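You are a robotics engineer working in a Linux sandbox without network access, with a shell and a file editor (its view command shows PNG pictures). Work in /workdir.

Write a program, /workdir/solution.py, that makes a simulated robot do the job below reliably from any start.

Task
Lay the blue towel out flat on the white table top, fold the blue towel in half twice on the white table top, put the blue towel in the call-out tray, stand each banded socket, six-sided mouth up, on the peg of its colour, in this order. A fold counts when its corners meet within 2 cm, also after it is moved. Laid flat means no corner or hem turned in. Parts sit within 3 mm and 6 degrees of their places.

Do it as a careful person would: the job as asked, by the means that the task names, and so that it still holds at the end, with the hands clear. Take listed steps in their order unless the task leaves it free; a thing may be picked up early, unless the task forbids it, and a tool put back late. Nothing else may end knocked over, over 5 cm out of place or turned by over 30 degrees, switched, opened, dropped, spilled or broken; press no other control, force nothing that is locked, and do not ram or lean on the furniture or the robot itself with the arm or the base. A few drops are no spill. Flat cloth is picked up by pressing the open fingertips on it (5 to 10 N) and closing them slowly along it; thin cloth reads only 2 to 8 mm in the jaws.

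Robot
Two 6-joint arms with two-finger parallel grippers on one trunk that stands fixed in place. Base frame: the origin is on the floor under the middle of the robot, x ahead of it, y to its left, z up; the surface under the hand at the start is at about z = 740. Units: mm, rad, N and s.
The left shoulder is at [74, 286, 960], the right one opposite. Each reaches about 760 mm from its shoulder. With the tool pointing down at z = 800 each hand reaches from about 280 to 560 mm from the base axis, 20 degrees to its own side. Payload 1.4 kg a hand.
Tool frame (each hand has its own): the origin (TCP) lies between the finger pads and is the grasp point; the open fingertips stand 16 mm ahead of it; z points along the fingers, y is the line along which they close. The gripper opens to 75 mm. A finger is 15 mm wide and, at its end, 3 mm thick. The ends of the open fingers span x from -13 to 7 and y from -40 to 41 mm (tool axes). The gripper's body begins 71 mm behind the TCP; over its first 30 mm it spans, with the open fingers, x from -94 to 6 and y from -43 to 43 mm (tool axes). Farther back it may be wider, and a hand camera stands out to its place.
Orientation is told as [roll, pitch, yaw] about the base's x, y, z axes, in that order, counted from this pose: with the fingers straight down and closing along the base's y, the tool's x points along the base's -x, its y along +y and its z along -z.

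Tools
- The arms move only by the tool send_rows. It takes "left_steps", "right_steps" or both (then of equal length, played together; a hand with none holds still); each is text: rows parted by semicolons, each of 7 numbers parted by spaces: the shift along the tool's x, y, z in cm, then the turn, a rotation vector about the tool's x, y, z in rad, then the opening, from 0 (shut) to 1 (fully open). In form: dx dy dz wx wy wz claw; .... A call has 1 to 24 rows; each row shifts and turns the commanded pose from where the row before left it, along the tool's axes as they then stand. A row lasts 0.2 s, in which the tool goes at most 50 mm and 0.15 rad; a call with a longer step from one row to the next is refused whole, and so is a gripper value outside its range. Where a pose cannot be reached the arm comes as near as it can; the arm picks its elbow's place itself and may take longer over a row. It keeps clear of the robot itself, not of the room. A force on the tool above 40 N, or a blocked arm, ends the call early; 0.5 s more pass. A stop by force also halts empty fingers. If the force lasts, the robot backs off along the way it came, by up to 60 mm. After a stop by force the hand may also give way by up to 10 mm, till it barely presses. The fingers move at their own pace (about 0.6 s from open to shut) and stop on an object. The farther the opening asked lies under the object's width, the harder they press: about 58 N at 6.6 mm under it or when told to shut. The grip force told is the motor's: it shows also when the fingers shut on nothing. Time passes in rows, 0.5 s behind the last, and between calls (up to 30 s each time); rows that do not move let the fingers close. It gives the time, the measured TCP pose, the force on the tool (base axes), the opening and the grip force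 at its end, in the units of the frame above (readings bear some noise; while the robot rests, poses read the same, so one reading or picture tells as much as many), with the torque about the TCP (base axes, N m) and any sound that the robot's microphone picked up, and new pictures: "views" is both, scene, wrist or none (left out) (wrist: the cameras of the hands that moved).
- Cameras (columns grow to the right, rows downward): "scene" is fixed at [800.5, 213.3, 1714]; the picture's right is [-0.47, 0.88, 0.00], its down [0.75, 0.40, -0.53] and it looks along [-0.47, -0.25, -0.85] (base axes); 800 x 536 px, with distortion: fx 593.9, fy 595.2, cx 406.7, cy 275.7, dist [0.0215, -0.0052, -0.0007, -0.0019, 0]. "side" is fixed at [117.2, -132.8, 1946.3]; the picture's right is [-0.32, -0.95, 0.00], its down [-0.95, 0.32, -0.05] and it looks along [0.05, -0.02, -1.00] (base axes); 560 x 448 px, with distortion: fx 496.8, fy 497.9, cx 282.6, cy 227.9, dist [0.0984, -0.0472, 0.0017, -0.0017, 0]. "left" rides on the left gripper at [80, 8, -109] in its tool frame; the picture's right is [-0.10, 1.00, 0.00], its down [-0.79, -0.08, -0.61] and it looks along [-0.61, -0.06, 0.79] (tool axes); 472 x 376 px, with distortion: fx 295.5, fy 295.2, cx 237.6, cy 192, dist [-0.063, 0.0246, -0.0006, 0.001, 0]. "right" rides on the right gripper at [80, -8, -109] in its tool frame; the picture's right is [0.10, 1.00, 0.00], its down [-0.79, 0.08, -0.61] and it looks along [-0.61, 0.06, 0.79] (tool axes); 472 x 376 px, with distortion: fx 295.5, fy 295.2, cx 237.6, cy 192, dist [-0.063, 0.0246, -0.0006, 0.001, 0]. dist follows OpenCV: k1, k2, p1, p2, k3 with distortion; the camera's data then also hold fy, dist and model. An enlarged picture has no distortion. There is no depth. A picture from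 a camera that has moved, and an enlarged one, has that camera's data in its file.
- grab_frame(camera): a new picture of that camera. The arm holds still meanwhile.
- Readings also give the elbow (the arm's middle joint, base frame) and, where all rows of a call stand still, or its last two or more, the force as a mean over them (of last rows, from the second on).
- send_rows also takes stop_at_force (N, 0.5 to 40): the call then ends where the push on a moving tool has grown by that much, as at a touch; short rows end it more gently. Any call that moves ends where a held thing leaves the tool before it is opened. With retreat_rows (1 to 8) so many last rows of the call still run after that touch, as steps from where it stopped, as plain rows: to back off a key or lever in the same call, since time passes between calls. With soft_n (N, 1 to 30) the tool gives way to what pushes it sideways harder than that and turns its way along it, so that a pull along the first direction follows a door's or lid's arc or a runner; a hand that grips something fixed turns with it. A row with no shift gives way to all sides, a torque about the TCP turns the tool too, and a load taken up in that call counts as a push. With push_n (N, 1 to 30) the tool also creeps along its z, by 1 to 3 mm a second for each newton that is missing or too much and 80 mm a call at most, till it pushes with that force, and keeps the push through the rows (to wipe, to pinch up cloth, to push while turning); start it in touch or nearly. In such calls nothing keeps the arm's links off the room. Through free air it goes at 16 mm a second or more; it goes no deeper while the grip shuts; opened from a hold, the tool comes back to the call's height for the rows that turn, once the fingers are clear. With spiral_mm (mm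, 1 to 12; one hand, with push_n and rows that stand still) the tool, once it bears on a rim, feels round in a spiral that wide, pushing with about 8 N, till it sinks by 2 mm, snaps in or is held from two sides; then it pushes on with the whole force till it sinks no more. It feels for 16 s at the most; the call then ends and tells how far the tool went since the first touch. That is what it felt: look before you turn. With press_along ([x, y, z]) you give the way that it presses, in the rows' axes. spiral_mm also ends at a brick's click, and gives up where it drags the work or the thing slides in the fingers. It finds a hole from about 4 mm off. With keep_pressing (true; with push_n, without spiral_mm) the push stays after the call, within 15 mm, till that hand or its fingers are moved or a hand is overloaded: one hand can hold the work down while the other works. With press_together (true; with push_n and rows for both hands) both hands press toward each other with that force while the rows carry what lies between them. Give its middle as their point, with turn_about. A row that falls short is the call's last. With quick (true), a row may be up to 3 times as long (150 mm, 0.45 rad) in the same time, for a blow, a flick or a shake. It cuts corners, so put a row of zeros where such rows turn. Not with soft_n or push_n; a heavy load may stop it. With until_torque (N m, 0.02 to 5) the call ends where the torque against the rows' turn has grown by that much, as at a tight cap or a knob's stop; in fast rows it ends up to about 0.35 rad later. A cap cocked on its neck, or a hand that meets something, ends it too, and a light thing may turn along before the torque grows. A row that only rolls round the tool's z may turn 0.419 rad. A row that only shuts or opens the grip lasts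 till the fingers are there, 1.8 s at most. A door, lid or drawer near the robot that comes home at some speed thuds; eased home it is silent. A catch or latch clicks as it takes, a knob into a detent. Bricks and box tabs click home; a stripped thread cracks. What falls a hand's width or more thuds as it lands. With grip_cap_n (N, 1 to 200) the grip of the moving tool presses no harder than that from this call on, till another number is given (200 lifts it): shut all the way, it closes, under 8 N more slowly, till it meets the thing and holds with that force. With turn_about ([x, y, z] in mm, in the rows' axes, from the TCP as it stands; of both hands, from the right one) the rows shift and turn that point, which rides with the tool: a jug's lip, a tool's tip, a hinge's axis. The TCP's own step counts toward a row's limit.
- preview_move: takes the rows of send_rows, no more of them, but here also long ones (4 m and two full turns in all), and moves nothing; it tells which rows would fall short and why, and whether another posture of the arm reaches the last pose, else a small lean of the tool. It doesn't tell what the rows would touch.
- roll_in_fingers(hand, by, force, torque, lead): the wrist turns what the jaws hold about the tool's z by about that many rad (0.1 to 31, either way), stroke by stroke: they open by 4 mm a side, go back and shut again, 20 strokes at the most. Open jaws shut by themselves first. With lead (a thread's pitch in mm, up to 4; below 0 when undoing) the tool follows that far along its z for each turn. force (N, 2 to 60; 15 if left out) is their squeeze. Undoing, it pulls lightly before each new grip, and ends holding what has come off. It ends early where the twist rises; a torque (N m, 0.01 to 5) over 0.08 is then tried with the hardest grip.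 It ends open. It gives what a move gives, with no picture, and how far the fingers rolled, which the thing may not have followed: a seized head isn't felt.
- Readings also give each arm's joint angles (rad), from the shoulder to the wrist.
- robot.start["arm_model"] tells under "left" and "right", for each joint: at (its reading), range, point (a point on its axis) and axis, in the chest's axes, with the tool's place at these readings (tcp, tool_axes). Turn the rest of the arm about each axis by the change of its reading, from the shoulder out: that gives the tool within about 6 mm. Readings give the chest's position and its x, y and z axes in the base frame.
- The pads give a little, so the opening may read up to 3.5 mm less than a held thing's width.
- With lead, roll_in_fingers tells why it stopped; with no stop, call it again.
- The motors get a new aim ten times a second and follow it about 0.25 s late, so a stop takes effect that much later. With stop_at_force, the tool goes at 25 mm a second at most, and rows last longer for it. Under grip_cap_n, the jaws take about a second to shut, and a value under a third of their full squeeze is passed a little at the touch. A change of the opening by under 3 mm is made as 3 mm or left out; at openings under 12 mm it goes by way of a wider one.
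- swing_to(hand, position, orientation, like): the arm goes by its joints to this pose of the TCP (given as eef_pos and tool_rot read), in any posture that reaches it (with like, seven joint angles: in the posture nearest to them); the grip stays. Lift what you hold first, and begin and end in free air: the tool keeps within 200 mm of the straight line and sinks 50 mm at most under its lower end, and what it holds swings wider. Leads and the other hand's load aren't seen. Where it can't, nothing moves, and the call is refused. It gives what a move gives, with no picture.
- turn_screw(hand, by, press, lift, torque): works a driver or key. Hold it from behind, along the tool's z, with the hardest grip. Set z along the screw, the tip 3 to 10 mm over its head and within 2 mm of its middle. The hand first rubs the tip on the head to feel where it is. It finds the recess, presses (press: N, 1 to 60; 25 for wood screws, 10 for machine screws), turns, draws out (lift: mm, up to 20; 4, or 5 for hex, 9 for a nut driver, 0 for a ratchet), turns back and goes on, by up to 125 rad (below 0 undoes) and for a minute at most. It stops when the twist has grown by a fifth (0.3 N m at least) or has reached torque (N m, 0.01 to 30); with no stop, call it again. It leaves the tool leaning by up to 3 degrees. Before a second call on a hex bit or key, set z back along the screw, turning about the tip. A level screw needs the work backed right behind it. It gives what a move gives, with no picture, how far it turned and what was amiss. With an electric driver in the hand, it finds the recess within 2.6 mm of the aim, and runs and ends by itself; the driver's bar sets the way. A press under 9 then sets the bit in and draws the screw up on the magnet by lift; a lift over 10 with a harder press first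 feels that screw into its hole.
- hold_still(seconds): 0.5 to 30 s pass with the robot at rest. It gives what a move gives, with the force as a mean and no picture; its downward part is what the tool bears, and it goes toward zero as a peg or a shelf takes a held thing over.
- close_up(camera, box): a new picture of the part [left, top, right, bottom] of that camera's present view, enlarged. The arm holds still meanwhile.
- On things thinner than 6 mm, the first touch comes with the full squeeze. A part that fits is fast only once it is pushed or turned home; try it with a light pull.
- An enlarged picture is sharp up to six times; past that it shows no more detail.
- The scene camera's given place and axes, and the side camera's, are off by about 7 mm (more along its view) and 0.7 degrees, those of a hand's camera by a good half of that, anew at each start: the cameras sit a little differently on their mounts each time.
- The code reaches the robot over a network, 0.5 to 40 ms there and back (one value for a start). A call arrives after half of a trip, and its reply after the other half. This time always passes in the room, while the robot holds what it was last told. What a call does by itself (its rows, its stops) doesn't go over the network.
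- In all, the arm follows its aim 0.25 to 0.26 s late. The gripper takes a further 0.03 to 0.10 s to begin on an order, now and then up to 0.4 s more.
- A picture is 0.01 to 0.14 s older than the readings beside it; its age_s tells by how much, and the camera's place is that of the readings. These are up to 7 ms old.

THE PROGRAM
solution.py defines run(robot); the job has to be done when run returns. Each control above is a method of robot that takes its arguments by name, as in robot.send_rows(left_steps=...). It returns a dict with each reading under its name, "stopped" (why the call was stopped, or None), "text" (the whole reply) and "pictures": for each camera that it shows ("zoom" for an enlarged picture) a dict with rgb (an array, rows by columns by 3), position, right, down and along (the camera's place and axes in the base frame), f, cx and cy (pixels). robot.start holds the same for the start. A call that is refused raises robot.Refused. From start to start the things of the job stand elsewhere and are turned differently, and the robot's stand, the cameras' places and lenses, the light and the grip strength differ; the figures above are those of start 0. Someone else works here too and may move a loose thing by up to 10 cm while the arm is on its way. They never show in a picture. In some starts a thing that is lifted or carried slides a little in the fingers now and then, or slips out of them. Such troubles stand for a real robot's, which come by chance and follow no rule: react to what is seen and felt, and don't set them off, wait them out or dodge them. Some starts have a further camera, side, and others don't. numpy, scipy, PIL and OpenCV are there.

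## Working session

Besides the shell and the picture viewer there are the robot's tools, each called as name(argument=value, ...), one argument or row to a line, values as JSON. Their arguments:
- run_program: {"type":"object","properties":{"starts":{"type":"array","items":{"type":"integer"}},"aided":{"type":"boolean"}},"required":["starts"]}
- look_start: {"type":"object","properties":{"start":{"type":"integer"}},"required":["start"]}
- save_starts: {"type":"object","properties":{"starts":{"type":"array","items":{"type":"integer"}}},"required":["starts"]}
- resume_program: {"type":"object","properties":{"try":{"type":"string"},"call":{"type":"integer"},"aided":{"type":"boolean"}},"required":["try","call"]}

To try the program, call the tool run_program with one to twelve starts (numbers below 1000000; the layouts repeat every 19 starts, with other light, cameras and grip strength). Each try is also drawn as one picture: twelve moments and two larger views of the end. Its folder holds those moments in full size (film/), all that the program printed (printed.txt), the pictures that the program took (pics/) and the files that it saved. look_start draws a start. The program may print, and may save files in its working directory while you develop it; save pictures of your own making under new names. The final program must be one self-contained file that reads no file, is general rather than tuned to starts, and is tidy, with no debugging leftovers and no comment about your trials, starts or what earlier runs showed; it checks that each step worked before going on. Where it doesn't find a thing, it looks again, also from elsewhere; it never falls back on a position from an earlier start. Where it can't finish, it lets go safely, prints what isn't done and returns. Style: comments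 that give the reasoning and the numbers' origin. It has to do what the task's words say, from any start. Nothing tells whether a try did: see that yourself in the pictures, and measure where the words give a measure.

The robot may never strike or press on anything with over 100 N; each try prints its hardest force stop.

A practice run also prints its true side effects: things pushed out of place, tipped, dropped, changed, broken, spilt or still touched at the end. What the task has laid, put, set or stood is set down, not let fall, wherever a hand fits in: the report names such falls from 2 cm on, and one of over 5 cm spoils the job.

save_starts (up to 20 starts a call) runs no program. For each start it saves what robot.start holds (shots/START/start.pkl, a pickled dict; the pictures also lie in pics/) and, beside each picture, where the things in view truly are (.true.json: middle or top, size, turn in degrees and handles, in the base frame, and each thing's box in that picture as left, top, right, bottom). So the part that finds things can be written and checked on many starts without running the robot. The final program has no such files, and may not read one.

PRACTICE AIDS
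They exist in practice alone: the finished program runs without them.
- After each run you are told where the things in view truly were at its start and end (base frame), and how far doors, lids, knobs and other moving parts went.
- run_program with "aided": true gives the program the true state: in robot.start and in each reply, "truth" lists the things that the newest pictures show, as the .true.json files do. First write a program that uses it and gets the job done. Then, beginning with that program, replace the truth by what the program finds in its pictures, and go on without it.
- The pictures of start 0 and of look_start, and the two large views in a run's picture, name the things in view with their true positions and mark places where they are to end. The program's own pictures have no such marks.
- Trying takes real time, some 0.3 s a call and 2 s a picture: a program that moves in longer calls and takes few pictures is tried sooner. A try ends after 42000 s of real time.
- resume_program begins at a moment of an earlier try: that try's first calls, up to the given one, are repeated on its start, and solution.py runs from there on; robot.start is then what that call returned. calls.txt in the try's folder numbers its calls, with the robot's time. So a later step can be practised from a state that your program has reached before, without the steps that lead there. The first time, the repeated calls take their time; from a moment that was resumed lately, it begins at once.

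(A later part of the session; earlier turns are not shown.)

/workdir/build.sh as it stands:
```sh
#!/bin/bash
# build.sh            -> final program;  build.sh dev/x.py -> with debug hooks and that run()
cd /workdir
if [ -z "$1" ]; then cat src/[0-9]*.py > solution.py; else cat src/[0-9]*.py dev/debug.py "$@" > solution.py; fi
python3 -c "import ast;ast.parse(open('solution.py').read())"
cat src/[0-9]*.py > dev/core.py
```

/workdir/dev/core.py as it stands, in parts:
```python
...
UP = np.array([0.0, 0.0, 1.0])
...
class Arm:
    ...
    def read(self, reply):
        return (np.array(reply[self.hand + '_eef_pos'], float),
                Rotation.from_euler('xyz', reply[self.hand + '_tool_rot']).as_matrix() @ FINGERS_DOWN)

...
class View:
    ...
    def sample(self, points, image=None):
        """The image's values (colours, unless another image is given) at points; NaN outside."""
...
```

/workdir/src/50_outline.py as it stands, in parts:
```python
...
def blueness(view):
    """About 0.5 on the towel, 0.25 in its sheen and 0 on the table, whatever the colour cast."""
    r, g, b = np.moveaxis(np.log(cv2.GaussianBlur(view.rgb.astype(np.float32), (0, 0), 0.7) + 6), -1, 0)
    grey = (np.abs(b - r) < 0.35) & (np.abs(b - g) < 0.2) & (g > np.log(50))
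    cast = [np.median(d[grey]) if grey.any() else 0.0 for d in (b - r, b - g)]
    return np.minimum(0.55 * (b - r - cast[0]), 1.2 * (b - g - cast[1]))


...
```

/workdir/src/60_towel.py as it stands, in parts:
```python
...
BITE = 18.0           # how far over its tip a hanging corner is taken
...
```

```bash
cd /workdir && cat src/50_outline.py src/60_towel.py src/80_job.py
```

```text
# ----------------------------------------------------------------------------------------------
# The towel's outline on the table
# ----------------------------------------------------------------------------------------------

TOWEL_LONG, TOWEL_SHORT = 420.0, 300.0  # measured on the flat towel
TOWEL_DIAGONAL = np.hypot(TOWEL_LONG, TOWEL_SHORT)
CLOTH_Z = TABLE_Z + 2.0


def blueness(view):
    """About 0.5 on the towel, 0.25 in its sheen and 0 on the table, whatever the colour cast."""
    r, g, b = np.moveaxis(np.log(cv2.GaussianBlur(view.rgb.astype(np.float32), (0, 0), 0.7) + 6), -1, 0)
    grey = (np.abs(b - r) < 0.35) & (np.abs(b - g) < 0.2) & (g > np.log(50))
    cast = [np.median(d[grey]) if grey.any() else 0.0 for d in (b - r, b - g)]
    return np.minimum(0.55 * (b - r - cast[0]), 1.2 * (b - g - cast[1]))


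class Corner:
    """A point that juts out of the outline. `trust` tells how much it looks like a true corner."""

    def __init__(self, point, sides, trust):
        self.point, self.sides, self.trust = point, sides, trust


class Outline:
    """The blue patch nearest to a place, as one view shows it on the table."""

    def __init__(self, view, near, half, tray, least_area=8000.0):
        self.view = view
        self.plan = Plan(at_height(near, CLOTH_Z), half, 1.0)
        points = self.plan.points()
        values = view.sample(points, blueness(view))
        blue = cv2.morphologyEx(np.uint8((np.nan_to_num(values) > 0.17) & ~tray(points)), cv2.MORPH_OPEN, np.ones((3, 3), np.uint8))
        patches = [c[:, 0] for c in cv2.findContours(blue, cv2.RETR_EXTERNAL, cv2.CHAIN_APPROX_NONE)[0]
                   if cv2.contourArea(c) > least_area]
        self.found = bool(patches)
        if not self.found:
            return
        patch = min(patches, key=lambda c: dist(self.plan.place(c), near).min())
        self.mask = cv2.fillPoly(np.zeros_like(blue), [patch], 1)
        self.depths = cv2.distanceTransform(np.pad(self.mask, 1), cv2.DIST_L2, 5)[1:-1, 1:-1]
        self.area = float(self.mask.sum())
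        rim = self.plan.place(patch)
        length = np.r_[0, np.cumsum(dist(rim, np.roll(rim, -1, 0)))]
        closed = np.vstack([rim, rim[:1]])
        self.rim = np.stack([np.interp(np.arange(0, length[-1], 1.05), length, c) for c in closed.T], 1)  # about 1 mm apart
        self.middle = self.plan.place(np.argwhere(self.mask).mean(0)[::-1])

    def depth(self, points):
        """How far inside the outline the points lie."""
        cells = self.plan.cells(points)
        return ndimage.map_coordinates(self.depths, [cells[..., 1], cells[..., 0]], order=1)

    def extreme(self, direction):
        return self.rim[(self.rim @ direction).argmax()]

    def corners(self):
        """A true corner is a sharp right angle between straight hems; the end of a fold seldom is."""
        rim = ndimage.gaussian_filter1d(self.rim, 1.0, axis=0, mode='wrap')
        before, after = np.roll(rim, 22, 0) - rim, np.roll(rim, -22, 0) - rim
        angle = np.arccos(np.clip((before * after).sum(1) / np.linalg.norm(before, axis=1) / np.linalg.norm(after, axis=1), -1, 1))
        tips = np.flatnonzero((angle == ndimage.minimum_filter1d(angle, 35, mode='wrap')) & (angle < 2.5)
                              & (self.depth(rim + (before + after) / 3) > 0.5))
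        corners = []
        for tip in tips:
            lines = [rim[(tip + way * np.arange(5, 36)) % len(rim)] for way in (-1, 1)]
            sides = [unit(line[-8:].mean(0) - line[:8].mean(0)) for line in lines]
            bow = sum(np.cross(line - line.mean(0), side)[:, 2].std() for line, side in zip(lines, sides))
            along = np.linalg.lstsq(np.stack([sides[0], -sides[1]], 1), lines[1].mean(0) - lines[0].mean(0), rcond=None)[0]
            apex = lines[0].mean(0) + along[0] * sides[0]
            blunt = dist(apex, self.rim).min()
            skew = np.degrees(np.arcsin(np.clip(sides[0] @ sides[1], -1, 1)))
            trust = 1 / (1 + (skew / 14) ** 2 + (bow / 1.5) ** 2 + (blunt / 4) ** 2)
            corners.append(Corner(apex if blunt < 4 else rim[tip], sides, trust))
        return corners

    def rectangle(self, along):
        """Corners of the least rectangle round the outline: the first side runs nearest to `along`,
        and the third corner lies to the left of it."""
        box = at_height(cv2.boxPoints(cv2.minAreaRect(self.rim[:, :2].astype(np.float32))), CLOTH_Z)
        if np.cross(box[1] - box[0], box[2] - box[1])[2] < 0:
            box = box[::-1]
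        return np.roll(box, -np.argmax([unit(b - a) @ along for a, b in zip(box, np.roll(box, -1, 0))]), 0)

    def pinch_spot(self, near, across, opening, inset, free):
        """The spot nearest to a point where both fingertips stand `inset` inside the cloth, or None."""
        spots = Plan(at_height(near, CLOTH_Z), 100, 2.0).points().reshape(-1, 3)
        half = across * (opening + 3) / 2  # a fingertip is 3 mm thick
        spots = spots[np.minimum.reduce([self.depth(spots + k * half) for k in (-1, 0, 1)]) >= inset]
        spots = spots[free(spots - half) & free(spots + half)]
        return spots[dist(spots, near).argmin()] if len(spots) else None


def lowest_point(views, held, arm):
    """The lowest point of the cloth that hangs from `held`, carved from a hand camera's views, or None.

    A single view gives no depth; the cloth is then taken to hang straight under the hand.
    """
    cell = 3.0
    points = Plan(at_height(held, 0), 135, cell).points() + np.arange(held[2] - 545, held[2] - 150, cell)[:, None, None, None] * UP
    place, axes = arm.camera_in_tool()
    cloth, seen = np.ones(points.shape[:-1], bool), 0
    for view in views:
        values = blueness(view)
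        # Pale blue counts only beside deep blue: it is the cloth's sheen there, and a window elsewhere.
        blue = (values > 0.13) & (cv2.dilate(np.uint8(values > 0.3), np.ones((9, 9), np.uint8)) > 0)
        blue = view.sample(points, cv2.dilate(np.float32(blue), np.ones((4, 4), np.uint8)))
        # Where the sight lines pass the fingers' face that is turned to the camera.
        sight = (points - view.p) @ view.R @ axes.T
        _, y, z = np.moveaxis(place + sight * ((FINGER_APEX[0, 0] - place[0]) / np.minimum(sight[..., :1], -1e-3)), -1, 0)
        clear = np.isfinite(blue) & ((z > 24) | ((np.abs(y) < 32) & (z > -30)))
        cloth &= ~clear | (blue > 0.5)
        seen = seen + clear
    if len(views) == 1:
        cloth &= np.abs((points - held) @ unit(at_height(held - views[0].p, 0))) < 6
    parts, count = ndimage.label(cloth & (seen >= min(len(views), 3)), np.ones((3, 3, 3)))
    if not count:
        return None
    sizes = np.bincount(parts.ravel())
    towel = points[(parts > 0) & (sizes[parts] > 0.1 * sizes[1:].max())]
    bottom = towel[:, 2].min()
    tip = towel[towel[:, 2].argmin()]
    return at_height(towel[(towel[:, 2] < bottom + 20) & (dist(towel, tip) < 25)].mean(0), bottom + cell)


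# ----------------------------------------------------------------------------------------------
# Handling the towel
# ----------------------------------------------------------------------------------------------

PINCH_OPENING = 48.0  # the towel is stiff: between fingers much closer than 40 mm it does not buckle up
PINCH_FORCE = 7.0     # the task asks for 5 to 10 N
INSET = 8.0           # of the fingertips from the outline
CREST = INSET + (PINCH_OPENING + 3) / 2  # from the hem to the crest of the ridge that a pinch raises
HELD = CREST + PINCH_OPENING / 2         # from the hem to where the cloth leaves the fingers
BITE = 18.0           # how far over its tip a hanging corner is taken
HANG_Z = 1500.0       # from here the longest hang ends at shoulder height, where level fingers reach freely
SET_DOWN = 10.0       # height of the fingers' ends over the cloth's bed when they let go


class Towel:
    def __init__(self, shop):
        self.shop, self.rig = shop, shop.rig
        self.middle = shop.lane.place(TOWEL_SHORT / 2, 100)
        self.random = np.random.default_rng(0)
        self.taut = False

    # ---- looking ----

    def survey(self, park=True):
        """The towel's outlines in the fixed cameras, the one seen most from above first."""
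        rig, shop = self.rig, self.shop
        if park:
            rig.park()
        for half in (340, 520):
            square = [self.middle + (x, y, 0) for x in (-half, half) for y in (-half, half)]
            views = [rig.look_at(name, square) for name in rig.fixed]
            outlines = [o for o in (Outline(view, self.middle, half + 100, shop.rail.covers) for view in views) if o.found]
            whole = [o for o in outlines if self.in_full_view(o)]
            if whole or not park:
                break
        outlines = sorted(whole or outlines, key=lambda o: -unit(o.view.p - o.middle)[2])
        if not outlines:
            raise GiveUp('the towel was not found')
        self.middle = outlines[0].middle
        return outlines

    def in_full_view(self, outline):
        arms = np.vstack([self.rig.body(hand, *self.rig.pose(hand)) for hand in HANDS])
        view, rim = outline.view, outline.rim[::10]
        sights = (rim - view.p) / np.linalg.norm(rim - view.p, axis=1, keepdims=True)
        return view.shows(rim, 3).all() and np.linalg.norm(np.cross(sights[:, None], arms - view.p), axis=-1).min() > 40

    # ---- pinching ----

    def holds(self, hand):
        return self.rig.jaws[hand] == 0 and self.rig.opening(hand) > 0.7  # empty jaws read 0, cloth 1.3 mm or more

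    def plan_pinch(self, outline, hand, corner, yaw, inset=INSET):
        """Cost, spot and tool axes of the best pinch at a corner, or None if it is out of reach.

        The ridge should run along `yaw`, where the cloth will be pulled taut; it then leaves no pleat.
        """
        best = None
        for turn in (0, 0.25, -0.25, 0.5, -0.5, 0.8, -0.8, 1.2, -1.2, 1.57):
            across = toward(yaw + turn + np.pi / 2)
            spot = outline.pinch_spot(corner, across, PINCH_OPENING, inset, self.shop.free_for_fingers)
            for flip in (0, np.pi) if spot is not None else ():
                cost = dist(spot, corner) + 40 * abs(turn) + 8 * flip
                lean = None if best and cost >= best[0] else self.rig.least_lean(hand, spot, yaw + turn + flip)
                if lean is not None and (best is None or cost + 25 * abs(lean) < best[0]):
                    best = cost + 25 * abs(lean), spot, aim(yaw + turn + flip, lean)
        return best

    def pinch(self, hand, corner, spot, R):
        """Takes the cloth at a corner. The hand's own camera settles the last millimetres."""
        rig = self.rig
        for opening, inset in ((PINCH_OPENING, INSET), (PINCH_OPENING + 8, INSET + 5)):
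            rig.jaws[hand] = FULL_OPENING
            over = at_height(spot, TABLE_Z + 65)
            rig.move({hand: rig.way_to(hand, *rig.within_reach(hand, over, R))}, speed=240, rest=1)
            near = Outline(rig.look(hand), spot, 130, self.shop.rail.covers, least_area=1200)
            exact = near.pinch_spot(corner, R[:, 1], opening, inset, self.shop.free_for_fingers) if near.found else None
            if exact is None or dist(exact, spot) > 30:
                return False  # the towel no longer lies as it was seen
            if self.close_on(hand, exact, R, opening):
                return True
        return False

    def close_on(self, hand, spot, R, opening, bed=TABLE_Z):
        rig = self.rig
        rig.jaws[hand] = opening
        rig.go(hand, at_height(spot, bed + 8), R, speed=120)
        press = dict(push_n=PINCH_FORCE, press_along=(R.T @ -UP).tolist())
        rig.set_jaws(hand, [opening] * 9, **press)
        rig.set_jaws(hand, list(np.linspace(opening, 0, 10)[1:]), **press)
        rig.set_jaws(hand, [0, 0], **press)
        self.carry({hand: [(at_height(rig.tip(hand), bed + 22), R)]}, speed=100)
        return self.holds(hand)

    def carry(self, paths, **options):
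        """Moves hands that hold cloth. Tells whether they all still do."""
        while self.rig.move(paths, **options)['stopped'] and all(map(self.holds, paths)):
            # A ridge that settles in the jaws can pass for a loss and end the call; go on from there.
            passed = min(np.linalg.norm([pose[0] - self.rig.tip(hand) for pose in path], axis=1).argmin() for hand, path in paths.items())
            if 'left the tool' not in self.rig.reply['stopped']:
                break
            paths = {hand: path[passed:] for hand, path in paths.items()}
        return all(map(self.holds, paths))

    def let_go(self, hands, along=np.zeros(3)):
        """Opens the fingers. Moving by half the opening meanwhile keeps the trailing finger at rest."""
        rig = self.rig
        rig.jaws.update({hand: PINCH_OPENING for hand in hands})
        rig.shift(hands, along * PINCH_OPENING / 2, speed=60, rest=2)
        rig.shift(hands, UP * 45, speed=120)

    def put_down(self):
        """Lowers whatever is still held to the lane, so that nothing falls."""
        hands, self.taut = [hand for hand in HANDS if self.holds(hand)], False
        self.rig.park([hand for hand in HANDS if hand not in hands])
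        for hand in hands:
            tip, lane = self.rig.tip(hand), self.shop.lane
            if tip[2] > TABLE_Z + 60:
                side = np.clip((tip - lane.origin) @ lane.side, 40, TOWEL_LONG)
                tip = lane.place(HELD, side)
            self.carry({hand: self.rig.carry_poses(hand, [at_height(tip, CLOTH_Z + SET_DOWN)], yaw_of(self.rig.axes(hand)))}, speed=140)
            self.let_go([hand])

    # ---- laying out ----

    def lay_out(self):
        """Hangs the towel from a long hem and draws it onto the table, till it lies flat.

        What hung lowest comes to lie cleanly. So the towel is first drawn outward, which leaves
        clean corners on the near side, and then by those toward the robot.
        """
        tries = 0
        for _ in range(12):
            outlines = self.survey()
            if self.lies_flat(outlines):
                return outlines
            ends = [outlines[0].extreme(-self.shop.lane.out + way * self.shop.lane.side) for way in (-1, 1)]
            if tries < 4 and outlines[0].area > 0.6 * TOWEL_LONG * TOWEL_SHORT and dist(*ends) > 0.7 * TOWEL_LONG:
                tries += 1
                corners = self.likely_corners(outlines)
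                for c in corners: print('  corner', fmt(c.point), '%.2f' % c.trust)
                clean = (abs(dist(*ends) - TOWEL_LONG) < 25
                         and all(any(dist(c.point, end) < 12 and c.trust > 0.25 for c in corners) for end in ends))
                print('near hem', fmt(ends), clean)
                done = self.take_hem(outlines[0], ends) and self.lay(outward=not clean)
            else:
                tries = 0
                done = self.take_any_corner(outlines) and self.take_lowest_corner() and self.take_long_hem() and self.lay(outward=True)
            if not done:
                print('FAILED')
                self.put_down()
        raise GiveUp('the towel would not lie flat')

    def lies_flat(self, outlines):
        box = outlines[0].rectangle(-self.shop.lane.side)
        long, short = dist(box[0], box[1]), dist(box[1], box[2])
        blunt = dist(box[:, None], outlines[0].rim).min(1)
        print('flat? %.0f x %.0f area %.3f blunt %s' % (long, short, outlines[0].area / TOWEL_LONG / TOWEL_SHORT, fmt(blunt)))
        return outlines[0].area > 0.96 * TOWEL_LONG * TOWEL_SHORT and blunt.max() < 14 and long > short

    def likely_corners(self, outlines):
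        """The first outline's corners. One that lies on the table is in the same place in all views."""
        corners = outlines[0].corners()
        for other in outlines[1:]:
            seconds = other.corners()
            for corner in corners:
                same = [c.trust for c in seconds if dist(c.point, corner.point) < 12]
                corner.trust = (corner.trust + max(same, default=0.0)) / 2
        return corners

    def take_hem(self, outline, ends):
        grips = [self.plan_pinch(outline, hand, end, heading(ends[1] - ends[0])) for hand, end in zip(HANDS, ends)]
        return all(grips) and all(self.pinch(hand, end, *grip[1:]) for hand, end, grip in zip(HANDS, ends, grips))

    def take_any_corner(self, outlines):
        """The right hand pinches what looks most like a corner; the nearer it is, the longer the towel hangs."""
        outline, choices = outlines[0], []
        for corner in self.likely_corners(outlines):
            grip = self.plan_pinch(outline, 'right', corner.point, heading(corner.point - outline.middle) + np.pi / 2)
            if grip:
                worth = corner.trust + dist(corner.point, outline.middle) / 300 - grip[0] / 200 + self.random.uniform(0, 0.2)
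                choices.append((worth, corner.point, *grip[1:]))
        return bool(choices) and self.pinch('right', *max(choices, key=lambda choice: choice[0])[1:])

    def hanging_place(self):
        """A spot over the lane that is far enough from both shoulders for level fingers."""
        lane = self.shop.lane
        spots = np.array([lane.place(out, side) for out in range(100, 300, 20) for side in range(0, 400, 20)])
        cost = (np.abs(dist(spots, SHOULDER['left']) - 590) + 2 * np.maximum(320 - dist(spots, SHOULDER['right']), 0)
                + 2 * np.maximum(dist(spots, SHOULDER['right']) - 400, 0) + np.maximum(150 - self.shop.gap(spots), 0))
        return spots[cost.argmin()]

    def take_lowest_corner(self):
        """Wherever the towel hangs from, its lowest point is a corner. The left hand takes that in the air."""
        rig, place = self.rig, self.hanging_place()
        yaw = heading(place - SHOULDER['right'])
        if not self.carry({'right': [rig.within_reach('right', at_height(rig.tip('right'), TABLE_Z + 200), rig.axes('right')),
                                     (at_height(place, 1200), aim(yaw, 1.1)), (at_height(place, HANG_Z), aim(yaw, 1.95))]}, speed=200):
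            return False
        held = rig.tip('right')
        yaw = heading(held - SHOULDER['left'])
        lowest = at_height(held, 1030)
        for _ in range(3):
            rig.jaws['left'] = FULL_OPENING
            views = []
            for turn, back in ((0, 220), (-0.6, 190), (0.5, 190), (0, 90)):
                R = aim(yaw + turn, 1.5 if back > 100 else 1.6 + max(lowest[2] - 1020, 0) / 550)
                rig.move({'left': rig.way_to('left', lowest - back * R[:, 2], R)}, speed=240, rest=2)
                views.append(rig.look('left'))
                if turn >= 0:
                    lowest = lowest_point(views, held, rig.arms['left'])
                if lowest is None or not self.holds('right'):
                    return False
            print('lowest', fmt(lowest)); true_corners()
            rig.go('left', lowest + BITE * UP + 20 * R[:, 2], R, speed=100, rest=1)
            rig.set_jaws('left', [50, 25, 0, 0, 0])
            if self.holds('left'):
                return True
            rig.jaws['left'] = FULL_OPENING
            rig.shift('left', -130 * R[:, 2])
        return False

    def take_long_hem(self):
        """The left hand keeps its corner while the right one works round to the other end of its long hem.

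        Laid down from two hands, the hem that runs leftmost from the kept corner has no cloth on it.
        Any other hem may, and what lies on a hem stays draped over it when it is lifted. If the free
        hem is the short one, laying the towel down by it frees the long one.
        """
        rig, lane = self.rig, self.shop.lane
        drop = 260.0
        for _ in range(3):
            if not self.lay(outward=False, drop=drop, keep=['left']):
                return False
            rig.park(['right'])
            outline, held = self.survey(park=False)[0], rig.tip('left')
            rim = outline.rim[dist(outline.rim, held) > 150] - held
            hem = max(np.arctan2(rim @ lane.out, rim @ lane.side)) + heading(lane.side)
            corner = outline.extreme(toward(hem + 0.7))
            grip = self.plan_pinch(outline, 'right', corner, heading(corner - held))
            print('hem end', fmt(corner), 'dist %.0f' % dist(corner, held), grip and grip[0])
            if not (grip and self.pinch('right', corner, *grip[1:])):
                return False
            span = self.hang()
            if span is None or span > TOWEL_SHORT + 40:
                return span is not None
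            drop = TOWEL_LONG - 20
        return False

    def hem_poses(self, span, way):
        """Poses that lead the hem between the hands along (out, up) over the lane."""
        rig, lane = self.rig, self.shop.lane
        line = rig.tip('right') - rig.tip('left')
        turn = wrap(heading(lane.side) - heading(line)) if dist(line, [0, 0]) > 150 else 0.0
        return {hand: rig.carry_poses(hand, [lane.place(out, 15 + side, up) for out, up in way],
                                      yaw_of(rig.axes(hand)) + turn if turn and hand == 'right' else heading(lane.side))
                for hand, side in zip(HANDS, (0, span))}

    def hang(self, out=150.0, up=440.0):
        """Lifts the towel between the hands and pulls it taut. Returns their span, or None if it slipped."""
        rig = self.rig
        ends = self.hem_poses(np.linalg.norm(rig.tip('right') - rig.tip('left')) - 10, [(out, up)])
        rise = max(TABLE_Z + 190 - min(rig.tip(hand)[2] for hand in HANDS), 0)
        if not self.carry({hand: [rig.within_reach(hand, rig.tip(hand) + rise * UP, rig.axes(hand))] + ends[hand] for hand in HANDS}, speed=170):
            return None
        span = self.stretch()
        print('span', span); rig.look('scene'); true_corners()
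        return span

    def lay(self, outward, drop=TOWEL_SHORT - 30, keep=()):
        """Draws the towel, which hangs `drop` below the hands, onto the lane."""
        rig, lane = self.rig, self.shop.lane
        span = np.linalg.norm(rig.tip('right') - rig.tip('left')) if rig.tip('right')[2] > TABLE_Z + 100 and self.taut else self.hang(up=drop + 70)
        if span is None:
            return False
        self.taut = False
        first, last = (0.0, TOWEL_SHORT - 20) if outward else (TOWEL_SHORT + 50, 45.0)
        way = np.sign(last - first)
        # The lower hem meets the table on a gentle slope, which turns it backward. From there on
        # the hands sink as far as they travel, so that the cloth is neither pleated nor dragged.
        end = max(drop - 20 - (abs(last - first) - 70), SET_DOWN)
        path = [(first, drop + 45), (first, drop + 15)] + list(np.linspace((first + 70 * way, drop - 20), (last, end), 5))
        if not self.carry(self.hem_poses(span - 6, path), speed=130):
            return False
        self.let_go([hand for hand in HANDS if hand not in keep], way * lane.out)
        self.middle = lane.place(TOWEL_SHORT / 2, span / 2)
        return True

    def stretch(self):
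        """The right hand creeps away till the cloth is taut. The push is told beyond the joints'
        friction, which would set off a stop by force at once."""
        rig, span = self.rig, 0.0
        while all(map(self.holds, HANDS)):
            line = rig.tip('right') - rig.tip('left')
            if np.linalg.norm(line) < span + 12 or np.linalg.norm(line) > TOWEL_DIAGONAL:
                self.taut = True
                return np.linalg.norm(line)
            span = np.linalg.norm(line)
            rig.set_jaws('right', [0] * 12, push_n=4.0, press_along=(rig.axes('right').T @ unit(line)).tolist())
        return None


# ----------------------------------------------------------------------------------------------
# The job
# ----------------------------------------------------------------------------------------------

class Shop:
    """What is known of the workplace: the tray, the table's edge, the sockets and the towel's lane."""

    def __init__(self, rig, calibration):
        self.rig, self.rail = rig, calibration.rail
        self.edge = TableEdge(self.rail, [fitted for name, _, fitted, _ in calibration.sightings if name in HANDS]
                              + [self.rail.seen_from(view) for view in rig.fixed.values()])
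        self.sockets = {}
        self.lane = None
        rig.ground = self.ground

    def gap(self, points):
        """Distance on the table to the tray or the nearest socket's side."""
        gaps = [self.rail.tray_gap(points)] + [dist(points, place) - 14 for place in self.sockets.values()]
        return np.min(gaps, 0)

    def ground(self, points):
        return TABLE_Z + 31.0 * (self.gap(points) < 25)  # sockets are 30 mm high, the tray 28

    def free_for_fingers(self, points):
        return (self.gap(points) > 20) & (self.edge.depth(points) > 8)
```

```bash
cd /workdir && cat src/40_rail.py src/45_table.py dev/debug.py dev/p13.py dev/sheet.py dev/off.py
```

```text
# ----------------------------------------------------------------------------------------------
# The tray's peg rail, and calibration on it
# ----------------------------------------------------------------------------------------------

# The rail's frame: origin on the middle disc, x toward the tray's bay, y toward the red end.
# Its measures (mm) and colours were taken from close-ups of the tray.
COLOURS = ('red', 'blue', 'green', 'yellow', 'purple', 'orange', 'white', 'black', 'pink')
DISC_RGB = np.array([(220, 70, 60), (80, 130, 220), (70, 190, 110), (240, 225, 110), (160, 110, 215),
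                     (235, 140, 80), (240, 240, 240), (60, 60, 62), (235, 130, 205)], float)
RAIL_GREY = 115.0
RAIL_Z = TABLE_Z + 14.0
PEG_PITCH, PEG_RADIUS, PEG_HEIGHT, DISC_RADIUS = 35.1, 4.5, 14.0, 14.45
STRIP_NEAR, STRIP_FAR = -20.7, -37.0  # the white strip with the numbers
PEGS = np.array([[0.0, (4 - k) * PEG_PITCH, 0.0] for k in range(9)])
TRAY_X, TRAY_Y = (-44.0, 226.0), 165.0
BAY_CENTRE = np.array([125.0, 0.0, TABLE_Z + 4 - RAIL_Z])


class Rail:
    def __init__(self, x, y, yaw):
        self.origin, self.yaw = np.array([x, y, RAIL_Z]), yaw
        self.R = rot([0, 0, yaw])

    def place(self, local):
        return self.origin + np.asarray(local, float) @ self.R.T

    def local(self, points):
        return (np.asarray(points, float) - self.origin) @ self.R

    def tray_gap(self, points):
        """Distance of points from the tray, on the table."""
        x, y, _ = np.moveaxis(self.local(points), -1, 0)
        return np.hypot(np.maximum(np.maximum(TRAY_X[0] - x, x - TRAY_X[1]), 0), np.maximum(np.abs(y) - TRAY_Y, 0))

    def covers(self, points):
        """Which points lie on the rail, whose blue and purple discs could pass for cloth."""
        x, y, _ = np.moveaxis(self.local(points), -1, 0)
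        return (np.abs(x) < 28) & (np.abs(y) < TRAY_Y - 25)

    def seen_from(self, view):
        """The view with its pose told in the rail's frame."""
        return View(view.picture, self.local(view.p), self.R.T @ view.R)


def chroma(rgb):
    r, g, b = np.moveaxis(rgb, -1, 0)
    return np.stack([r - g, b - g, (r + g + b) / 6], -1).astype(np.float32)


def search_rail(view, around, reach, yaws):
    """Matches a drawing of the rail against the view from above. Returns its score and the rail."""
    cell = 3.0
    plan = Plan(at_height(around, RAIL_Z), reach + 168, cell)
    seen = chroma(np.nan_to_num(view.sample(plan.points()), nan=RAIL_GREY))
    grid = Plan([0, 0, 0], 168, cell).points()
    best = (-1.0, None)
    for yaw in yaws:
        local = grid @ rot([0, 0, yaw])
        drawn = np.full(local.shape, RAIL_GREY)
        drawn[local[..., 0] < STRIP_NEAR] = 215
        for peg, colour in zip(PEGS, DISC_RGB):
            drawn[dist(local, peg) < DISC_RADIUS] = colour
            drawn[dist(local, peg) < PEG_RADIUS] = 50
        inside = (local[..., 0] > STRIP_FAR) & (local[..., 0] < 20) & (np.abs(local[..., 1]) < 158)
        drawn = chroma(drawn)
        drawn = (drawn - drawn[inside].mean(0)) * inside[..., None]
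        score = cv2.matchTemplate(seen, drawn, cv2.TM_CCORR) / (drawn ** 2).sum()
        _, top, _, where = cv2.minMaxLoc(score)
        if top > best[0]:
            best = top, Rail(*plan.place(np.array(where) + 168 / cell)[:2], yaw)
    return best


def rail_outline():
    """Points on the discs' rims and the strip's edge, their normals and the colour step across them."""
    ring = np.array([toward(a) for a in np.linspace(0, 2 * np.pi, 28, endpoint=False)])
    along = np.arange(-150, 151, 6.0)
    points = [peg + DISC_RADIUS * ring for peg in PEGS] + [np.c_[0 * along + STRIP_NEAR, along, 0 * along]]
    normals = [ring] * 9 + [np.tile([-1.0, 0, 0], (len(along), 1))]
    steps = [np.tile(unit(RAIL_GREY - c), (len(ring), 1)) for c in DISC_RGB] + [np.tile(unit([1, 1, 1]), (len(along), 1))]
    return np.vstack(points), np.vstack(normals), np.vstack(steps)


def peak_of(curves, steps):
    """Place (between samples) and height of each curve's highest point."""
    rows = np.arange(len(curves))
    i = np.clip(curves.argmax(1), 1, len(steps) - 2)
    a, b, c = curves[rows, i - 1], curves[rows, i], curves[rows, i + 1]
    return steps[i] + (steps[1] - steps[0]) * np.clip(0.5 * (a - c) / np.minimum(a - 2 * b + c, -1e-6), -1, 1), b


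def fit_rail(view, reaches=(6, 4, 2.5, 1.5), spread=(30, 30, 30, 0.1, 0.1, 0.1)):
    """Refines a view's pose in the rail's frame on the rail's edges.

    Returns the view, its pose's covariance and the number of edge points that fit.
    """
    points, normals, steps = rail_outline()
    zero, spread, total = np.zeros(3), np.array(spread, float), np.zeros(6)
    for reach in reaches:
        across = np.arange(-reach - 1, reach + 1.01, 0.25)
        profile = (view.sample(points[:, None] + normals[:, None] * across[:, None]) * steps[:, None]).sum(-1)
        slope = np.nan_to_num(ndimage.gaussian_filter1d(profile, 2.5, order=1, axis=1))[:, 4:-4]
        offset, strength = peak_of(slope, across[4:-4])
        ok = (strength > 2.0) & (np.abs(offset) < reach - 0.3)
        found = points[ok] + normals[ok] * offset[ok, None]
        pixels = view.pixels(found)
        tangent = view.pixels(found + 0.5 * np.cross(UP, normals[ok])) - pixels
        normal = tangent[:, ::-1] * [1, -1] / np.maximum(np.linalg.norm(tangent, axis=1, keepdims=True), 1e-9)
        grain = max(0.4, 0.3 * view.focal[0] / np.linalg.norm(view.p))  # 0.4 px, or 0.3 mm if that is more

        def misfit(step):
            off = ((view.moved(step, zero).pixels(points[ok]) - pixels) * normal).sum(1) / grain
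            return np.r_[off, (total + step) / spread]

        fit = least_squares(misfit, np.zeros(6), loss='soft_l1' if reach > 3 else 'cauchy', x_scale=spread)
        view, total = view.moved(fit.x, zero), total + fit.x
    return view, np.linalg.inv(fit.jac.T @ fit.jac + np.diag(spread ** -2)), int((np.abs(fit.fun[:-6]) < 1.5).sum())


FINGER_APEX = np.array([[6.0, -39.3, 16.0], [6.0, 39.3, 16.0]])  # the open fingers' corner nearest the camera


def find_finger_apexes(views, expected):
    """The fingers ride with the camera, so their outline is the edge that all of its pictures share."""
    # Outline of the finger on the picture's left, in px from its apex; the other is its mirror image.
    outline = np.array([(-17.7, 20), (-2.5, 1), (-1, 0), (1.5, 0), (3.3, 1), (4.6, 4), (7.2, 20)])
    apexes = []
    for (u, v), mirror in zip(np.round(expected).astype(int), (1, -1)):
        kernel = np.zeros((2, 45 * 8, 45 * 8), np.float32)
        for a, b in zip(outline, outline[1:]):
            outward = unit((b - a)[::-1] * [1, -1]) * [mirror, 1]
            for point in np.linspace(a, b, 8 * int(np.linalg.norm(b - a)), endpoint=False) * [mirror, 1]:
                column, row = np.round(8 * (point + 22.5)).astype(int)
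                kernel[:, row, column] += outward * (3 if point[1] < 4 else 1)
        kernel = kernel.reshape(2, 45, 8, 45, 8).sum((2, 4))
        patches = np.log(20.0 + np.array([view.rgb[v - 34:v + 35, u - 34:u + 35].mean(-1) for view in views]))
        slopes = [np.median(ndimage.gaussian_filter(patches, (0, 0.8, 0.8), order), 0) for order in ((0, 0, 1), (0, 1, 0))]
        score = sum(cv2.matchTemplate(s.astype(np.float32), k, cv2.TM_CCORR) for s, k in zip(slopes, kernel))
        row, column = np.unravel_index(score.argmax(), score.shape)
        steps = np.arange(-12.0, 13)  # the rail alone gives the mount to some 3 mm, or 7 px
        apexes.append([u + peak_of(score[None, row], steps)[0][0], v + peak_of(score.T[None, column], steps)[0][0]])
    return np.array(apexes)


class Calibration:
    """Brings both arms and the fixed cameras into one frame by pictures of the rail."""
    FIXED_SPREAD = np.r_[7.0, 7.0, 10.0, 0.01, 0.01, 0.01]  # in the camera's axes: 7 mm, 0.7 degrees (task)
    # What the arm's model leaves unexplained in one picture: play in the joints, noise of the readings.
    SLACK = np.diag(np.r_[0.7, 0.7, 0.7, 0.004, 0.004, 0.004] ** 2)

    def __init__(self, rig):
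        self.rig = rig
        self.rail = None
        self.reported = dict(rig.fixed)
        self.sightings = []
        self.apexes = {}

    def run(self):
        self.rig.park()
        self.rail = self.locate_rail()
        for name in self.rig.fixed:
            corners = self.rail.place([(x, y, 0) for x in (-70, 50) for y in (-190, 190)])
            self.add(name, self.rig.look_at(name, corners))
        for hand in HANDS:
            self.calibrate(hand)

    def locate_rail(self):
        """Searches the fixed cameras' pictures, then those of the hands from a few places."""
        def views():
            for name in self.rig.fixed:
                yield self.rig.look(name)
            for hand, yaw in (('left', 0.2), ('left', -0.5), ('right', 0.5), ('right', -0.2)):
                self.rig.move({hand: self.rig.way_to(hand, at_height(SHOULDER[hand] + 260 * toward(yaw), 990), aim(yaw, 0.2))})
                yield self.rig.look(hand)
                self.rig.park()

        for view in views():
            score, rail = search_rail(view, [450, 0, 0], 700, np.radians(np.arange(-180, 180, 5)))
            if score > 0.3:
                _, rail = search_rail(view, rail.origin, 30, rail.yaw + np.radians(np.arange(-4, 5)))
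                if fit_rail(rail.seen_from(view))[2] > 100:
                    return rail
        raise GiveUp('the tray with its pegs was not found')

    def add(self, name, view):
        """Notes where the view shows the rail, if it shows enough of it."""
        # In a flat view, the wrist's error of up to 8 degrees stretches the rail, so tilts are tried too.
        across = unit(np.cross(self.rail.origin - view.p, UP))
        tilts = np.arange(-0.15, 0.16, 0.025) if name in HANDS else [0.0]
        tried = [view.moved(np.r_[0, 0, 0, across * tilt], view.p) for tilt in tilts]
        yaws = self.rail.yaw + np.radians(np.arange(-12, 13, 3))
        (score, rail), tilted = max(((search_rail(t, self.rail.origin, 54, yaws), t) for t in tried), key=lambda found: found[0][0])
        fitted, covariance, count = fit_rail(rail.seen_from(tilted), spread=(30, 30, 30, 0.15, 0.15, 0.15))
        if score < 0.2 or count < 150:
            return False
        joints = self.rig.joints(name) if name in HANDS else None
        self.sightings.append((name, joints, fitted, np.linalg.inv(np.linalg.cholesky(4 * covariance + self.SLACK))))
        return True

    def postures(self, hand):
        """Poses that see the rail and differ in each wrist joint and in the arm's stretch."""
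        bearing = heading(self.rail.origin - SHOULDER[hand])
        for yaw, lean, tilt, far in ((0.0, 0.1, 0.0, 0), (0.7, 0.0, 0.0, 60), (0.5, 0.55, 0.3, 0), (0.0, 0.75, 0.0, 0),
                                     (-0.5, 0.45, -0.3, 40), (-0.8, -0.1, 0.0, 0), (0.0, -0.25, 0.0, 90),
                                     (0.3, 0.3, -0.25, 100), (-0.3, 0.6, 0.25, 80)):
            choices = []
            for more in np.arange(0, 0.75, 0.15):
                for turn in (1.0, 0.6, 0.3):
                    R = aim(bearing + yaw * turn, lean + more) @ rot([tilt, 0, 0])
                    sight = R @ unit([-0.4, 0, 0.94])  # through the part of the picture that is clear of the fingers
                    for span in np.arange(250.0, 520, 30):
                        camera = self.rail.origin - sight * (span + far)
                        tip = camera + R @ (FINGER_END - self.rig.arms[hand].mount[0])
                        if min(tip[2], camera[2] - 40) > TABLE_Z + 135 and min(camera[0], tip[0] - 40) > 190 \
                                and self.rig.room(hand, tip, R) > 0.15:
                            choices.append((span + 300 * more - 200 * turn, tip, R))
                            break
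            if choices:
                yield min(choices, key=lambda choice: choice[0])[1:]

    def calibrate(self, hand):
        rig, views, good = self.rig, [], 0
        for pose in self.postures(hand):
            rig.move({hand: rig.way_to(hand, *pose)}, speed=240, rest=1)
            views.append(rig.look(hand))
            if self.add(hand, views[-1]):
                good += 1
                self.solve()
            if good == 7:
                break
        if good < 3:
            raise GiveUp('the %s hand could not be calibrated on the peg rail' % hand)
        lens = View(views[0].picture, *rig.arms[hand].camera_in_tool())
        self.apexes[hand] = find_finger_apexes(views, lens.pixels(FINGER_APEX))
        self.solve()
        rig.park([hand])

    def fixed_pose(self, name, error):
        view = self.reported[name]
        return view.p + view.R @ error[:3], view.R @ rot(error[3:])

    def solve(self):
        arms, names = self.rig.arms, list(self.reported)
        usual = np.r_[self.rail.origin[:2], self.rail.yaw, Arm.USUAL, Arm.USUAL, np.zeros(6 * len(names))]
        spread = np.r_[100, 100, 0.3, Arm.SPREAD, Arm.SPREAD, np.tile(self.FIXED_SPREAD, len(names))]

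        def unpack(x):
            parts = np.split(usual + x * spread, np.cumsum([3, 18, 18] + [6] * len(names))[:-1])
            return Rail(*parts[0]), dict(zip(HANDS + tuple(names), parts[1:]))

        def misfit(x):
            rail, errors = unpack(x)
            out = [x]
            for name, joints, fitted, weight in self.sightings:
                p, R = arms[name].camera_pose(joints, errors[name]) if name in HANDS else self.fixed_pose(name, errors[name])
                Q = rail.R.T @ R @ fitted.R.T
                off = weight @ np.r_[rail.local(p) - Q @ fitted.p, cv2.Rodrigues(Q)[0].ravel()]
                out.append(off / (1 + (off @ off) / 25) ** 0.25)  # a false sighting must not rule the fit
            for hand, apexes in self.apexes.items():
                lens = View(self.rig.lenses[hand].picture, *arms[hand].camera_in_tool(errors[hand]))
                off = (lens.pixels(FINGER_APEX) - apexes) / 0.8
                out.append((off / (1 + (off * off).sum(1, keepdims=True) / 9) ** 0.25).ravel())
            return np.concatenate(out)

        self.rail, errors = unpack(least_squares(misfit, np.zeros(len(usual)), max_nfev=15).x)
        for hand in HANDS:
            arms[hand].error = errors[hand]
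        for name in names:
            self.rig.fixed[name] = View(self.reported[name].picture, *self.fixed_pose(name, errors[name]))


# ----------------------------------------------------------------------------------------------
# The room on the table
# ----------------------------------------------------------------------------------------------

class TableEdge:
    """The table's front edge: the one long line before the tray that all views put in the same place."""

    def __init__(self, rail, views):
        """`views` have their poses in the rail's frame."""
        across, along = np.arange(-380.0, -80), np.arange(-420.0, 200, 8)
        best = (-1.0, 0.0, 0.0)
        for slant in np.arange(-0.2, 0.201, 0.01):  # the tray may stand some 10 degrees askew
            points = at_height(np.stack(np.broadcast_arrays(across + slant * along[:, None], along[:, None]), -1), TABLE_Z - RAIL_Z)
            votes = 0
            for view in views:
                light = np.log(20 + view.sample(points).mean(-1))
                slope = np.abs(ndimage.gaussian_filter1d(light, 1.5, order=1, axis=1))
                line = np.nan_to_num(np.minimum(slope, 0.015)).mean(0)
                votes = votes + ndimage.maximum_filter1d(line - ndimage.median_filter(line, 31), 5)
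            votes = votes * (np.abs(across - across.mean()) < 130)  # the filters fail at the ends
            best = max(best, (votes.max(), across[votes.argmax()], slant))
        self.point = rail.place([best[1], 0, 0])
        self.inward = rail.R @ unit([1, -best[2], 0])

    def depth(self, points):
        return (np.asarray(points, float) - self.point) @ self.inward


class Lane:
    """Where the towel is laid out: from its near left corner, `out` runs away from the robot and
    `side` to the right. The left hand holds the left end, the right hand the right end."""

    def __init__(self, rail, edge, sockets):
        x, y, yaw = (a.reshape(-1, 1) for a in np.meshgrid(np.arange(195.0, 400, 10), np.arange(-450.0, 450, 10),
                                                           np.arange(-0.6, 0.61, 0.05)))
        origin = np.c_[x, y, 0 * x + CLOTH_Z]
        out, side = np.c_[np.cos(yaw), np.sin(yaw), 0 * x], np.c_[np.sin(yaw), -np.cos(yaw), 0 * x]
        near_left, far_left = origin, origin + TOWEL_SHORT * out
        near_right, far_right = near_left + TOWEL_DIAGONAL * side, far_left + TOWEL_DIAGONAL * side
        corners = np.array([near_left, far_left, near_right, far_right])
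        beside = np.abs(rail.local(corners)[..., 1]).min(0) - TRAY_Y
        one_side = np.ptp(np.sign(rail.local(corners)[..., 1]), axis=0) == 0
        # 45 mm before the chest leaves room for the gripper's body over the near hem.
        fits = one_side & (beside > 55) & (edge.depth(corners).min(0) > 30) & (corners[..., 0].min(0) >= CHEST[1, 0] + 45)
        # The near corners are pinched, which takes 100 mm more of the reach than letting go does.
        strain = np.max([dist(near_left, SHOULDER['left']) + 100, dist(far_left, SHOULDER['left']),
                         dist(near_right, SHOULDER['right']) + 60, dist(far_right, SHOULDER['right']), dist(far_left, SHOULDER['right'])], 0)
        cost = np.maximum(strain, 560) + 0.1 * strain + 60 * np.abs(yaw[:, 0]) + 1e4 * ~fits
        for socket in sockets:  # one that stands in the way has to be moved first
            cost = cost + 15 * (self.gap_of(socket - origin, out, side) < SOCKET_BERTH)
        best = cost.argmin()
        if not fits[best]:
            raise GiveUp('there is no room on the table to lay the towel out')
        self.origin, self.out, self.side = origin[best], out[best], side[best]

    @staticmethod
    def gap_of(offset, out, side):
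        u, v = (offset * out).sum(-1), (offset * side).sum(-1)
        return np.hypot(u - np.clip(u, 0, TOWEL_SHORT), v - np.clip(v, 0, TOWEL_DIAGONAL))

    def gap(self, points):
        return self.gap_of(points - self.origin, self.out, self.side)

    def place(self, out, side, height=0.0):
        return self.origin + out * self.out + side * self.side + height * UP


SOCKET_BERTH = 65.0  # between a socket's middle and the cloth, as the hanging towel swings and flares


# ---- dev only ----
import time, pickle
np.set_printoptions(suppress=True, linewidth=200)
def fmt(a, n=0):
    a = np.round(np.asarray(a, float), n)
    return str((a.astype(int) if n == 0 else a).tolist()).replace(' ', '')
import builtins
_log = open('log.txt', 'w') if __name__ != 'offline' else None
def print(*a, loud=False, **k):
    builtins.print(*a, file=_log, flush=True, **k)
    if loud: builtins.print(*a, **k)
class Dbg:
    cal = None
    truth = {}; n = 0; verbose = True; views = []; t0 = time.time(); rig = None
_call = Rig.call
def _dcall(self, control, **a):
    t = time.time(); r = _call(self, control, **a); Dbg.n += 1; Dbg.rig = self
    for th in r.get('truth') or []:
        Dbg.truth[th['name'] + ('_bay' if th['name'] == 'call-out tray' and 'top' in th else '')] = th
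    if control == 'send_rows' and (Dbg.verbose or r['stopped']):
        hs = [h for h in HANDS if h + '_steps' in a]
        print('  #%d t%.0f' % (Dbg.n, r['clock']), 'r%d' % (a[hs[0] + '_steps'].count(';') + 1), ' | '.join('%s %s F%s o%.1f g%.0f' % (h[0], fmt(self.tip(h)), fmt(r[h + '_force']), r[h + '_opening'], r[h + '_gripper_force']) for h in hs), (r['stopped'] or '')[:110])
    return r
Rig.call = _dcall
def _keep(f):
    def g(self, name, *a):
        v = f(self, name, *a)
        Dbg.views.append(dict(n=Dbg.n, name=name, p=v.p, R=v.R, pic={k: x for k, x in v.picture.items() if k != 'rgb'}, poses={h: self.pose(h) for h in HANDS}, truth=dict(Dbg.truth), corners=true_corners(False) if Dbg.cal and Dbg.cal.rail and 'call-out tray_bay' in Dbg.truth else None, opening={h: self.opening(h) for h in HANDS}))
        v.n = Dbg.n; cv2.imwrite('v%03d_%s.png' % (Dbg.n, name), v.rgb[..., ::-1])
        pickle.dump(Dbg.views, open('views.pkl', 'wb'))
        return v
    return g
Rig.look = _keep(Rig.look); Rig.look_at = _keep(Rig.look_at)
def true_corners(show=True):
    t = Dbg.truth.get('blue towel')
    if t is None: return None
    c = mine(t['own_corners'])
    if show: print('     towel', fmt(c), t['lies_open'], 'top', t['top_z'])
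    return c
def mine(p):
    T = Dbg.truth['call-out tray_bay']; Q = rot([0, 0, np.radians(T['yaw'] + 90)])
    return Dbg.cal.rail.place((np.asarray(p, float) - T['top']) @ Q + BAY_CENTRE)
_ci = Calibration.__init__
def _dci(self, rig):
    _ci(self, rig); Dbg.cal = self
    for th in rig.robot.start.get('truth') or []:
        Dbg.truth[th['name'] + ('_bay' if th['name'] == 'call-out tray' and 'top' in th else '')] = th
Calibration.__init__ = _dci
def save_state(rig, cal, **more):
    pickle.dump(dict(arms={h: (a.error, a.mount) for h, a in rig.arms.items()}, fixed={n: (v.picture, v.p, v.R) for n, v in rig.fixed.items()},
        lenses={n: v.picture for n, v in rig.lenses.items()}, rail=(*cal.rail.origin[:2], cal.rail.yaw), truth=Dbg.truth, **more), open('state.pkl', 'wb'))
def load_state(robot, path, n=0):
    s = pickle.load(open(path, 'rb'))
    rig = Rig.__new__(Rig); rig.robot = robot; rig.reply = robot.start; rig.arms = {}
    for h in HANDS:
        a = Arm.__new__(Arm); a.hand = h; a.error, a.mount = s['arms'][h]; rig.arms[h] = a
    rig.fixed = {n: View(*v) for n, v in s['fixed'].items()}; rig.lenses = {n: View(p) for n, p in s['lenses'].items()}
    if robot.start is not None and 'left_opening' in robot.start:
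        rig.jaws = {h: 0.0 if robot.start[h + '_gripper_force'] > 3 else robot.start[h + '_opening'] for h in HANDS}
    Dbg.truth.update(s.get('truth', {})); cal = Calibration(rig); cal.rail = Rail(*s['rail']); Dbg.n = n; Dbg.rig = rig
    pickle.dump(s, open('state.pkl', 'wb'))
    return rig, cal, s
def true_sockets(): return {k.split()[0]: mine(t['centre']) for k, t in Dbg.truth.items() if 'socket' in k}
_sv = Towel.survey
def _dsv(self, **k):
    o = _sv(self, **k); print('survey at', Dbg.n, len(o)); true_corners(); return o
Towel.survey = _dsv
def run(robot):
    rig = Rig(robot); cal = Calibration(rig); Dbg.verbose = False
    cal.run(); shop = Shop(rig, cal); shop.sockets = true_sockets()
    shop.lane = Lane(shop.rail, shop.edge, shop.sockets.values())
    save_state(rig, cal, edge=vars(shop.edge), lane=vars(shop.lane), sockets=shop.sockets); print('calibrated at', Dbg.n)
    print('edge', fmt(shop.rail.local(shop.edge.point)), fmt(shop.rail.R.T @ shop.edge.inward, 2), 'lane', fmt(shop.lane.origin), fmt(shop.lane.out, 2))
    Dbg.verbose = True
    t = Towel(shop)
    global_survey = t.survey; count = [0]
    def limited(**k):
        o = global_survey(**k); count[0] += 1
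        if k.get('park', True) and rig.reply['clock'] > 400: t.lies_flat(o); raise GiveUp('time')
        return o
    t.survey = limited
    try: t.lay_out(); print('FLAT at', rig.reply['clock'], loud=True)
    except GiveUp as e: print(e, loud=True)
"""sheet.py run... : top views of every survey (first view), one row per run"""
from t8 import *
import sys
cam=None
args=[a for a in sys.argv[1:] if not a.startswith('-')]
size=int(([a[2:] for a in sys.argv if a.startswith('-s')] or [300])[0]); cols=int(([a[2:] for a in sys.argv if a.startswith('-c')] or [5])[0])
name=([a[2:] for a in sys.argv if a.startswith('-n')] or ['side'])[0]
first=int(([a[2:] for a in sys.argv if a.startswith('-f')] or [29])[0])
ims=[]
for run in args:
    row=[]
    for n,v in views(run).items():
        if v.name==name and n>first and v.d['corners'] is not None:
            im=draw(v,v.d['corners'].mean(0),size=size,half=280); cv2.putText(im,'%s #%d %.2f'%(run[9:],n,v.d['truth']['blue towel']['lies_open']),(2,12),0,0.4,(255,255,0)); row.append(im)
    ims+=row+[np.zeros((size,size,3))]*(-len(row)%cols)
sheet(ims,cols)
import sys, pickle, glob, json
sys.path.insert(0, '/workdir/dev')
from core import *
np.set_printoptions(suppress=True, linewidth=200, precision=1)
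def fmt(a, n=0):
    a = np.round(np.asarray(a, float), n)
    return str((a.astype(int) if n == 0 else a).tolist()).replace(' ', '')
def views(run):
    out = {}
    for d in pickle.load(open('/workdir/runs/%s/views.pkl' % run, 'rb')):
        pic = dict(d['pic']); im = cv2.imread('/workdir/runs/%s/v%03d_%s.png' % (run, d['n'], d['name']))
        if im is None: continue
        pic['rgb'] = im[..., ::-1].copy()
        v = View(pic, d['p'], d['R']); v.d = d; v.name = d['name']; v.n = d['n']; out[d['n']] = v
    return out
def start(n): return pickle.load(open('/workdir/shots/%d/start.pkl' % n, 'rb'))
def save(name, rgb): cv2.imwrite('/workdir/tmp/' + name, np.clip(np.nan_to_num(rgb), 0, 255).astype(np.uint8)[..., ::-1])
```

```bash
cd /workdir && python3 - <<'E'
p='src/50_outline.py'
s=open(p).read()
old=s[s.index("        values = blueness(view)\n        # Pale blue"):s.index("        # Where the sight lines pass")]
new="""        # The tip is often pale with sheen. So is a window, but not in the same place from all sides.
        blue = view.sample(points, cv2.dilate(np.float32(blueness(view) > 0.11), np.ones((5, 5), np.uint8)))
"""
s=s.replace(old,new)
open(p,'w').write(s)
p='src/60_towel.py'
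s=open(p).read()
s=s.replace("lowest + BITE * UP + 20 * R[:, 2]","lowest + BITE * UP + 26 * R[:, 2]")
open(p,'w').write(s)
E
./build.sh dev/p13.py
```

```text
(no output)
```

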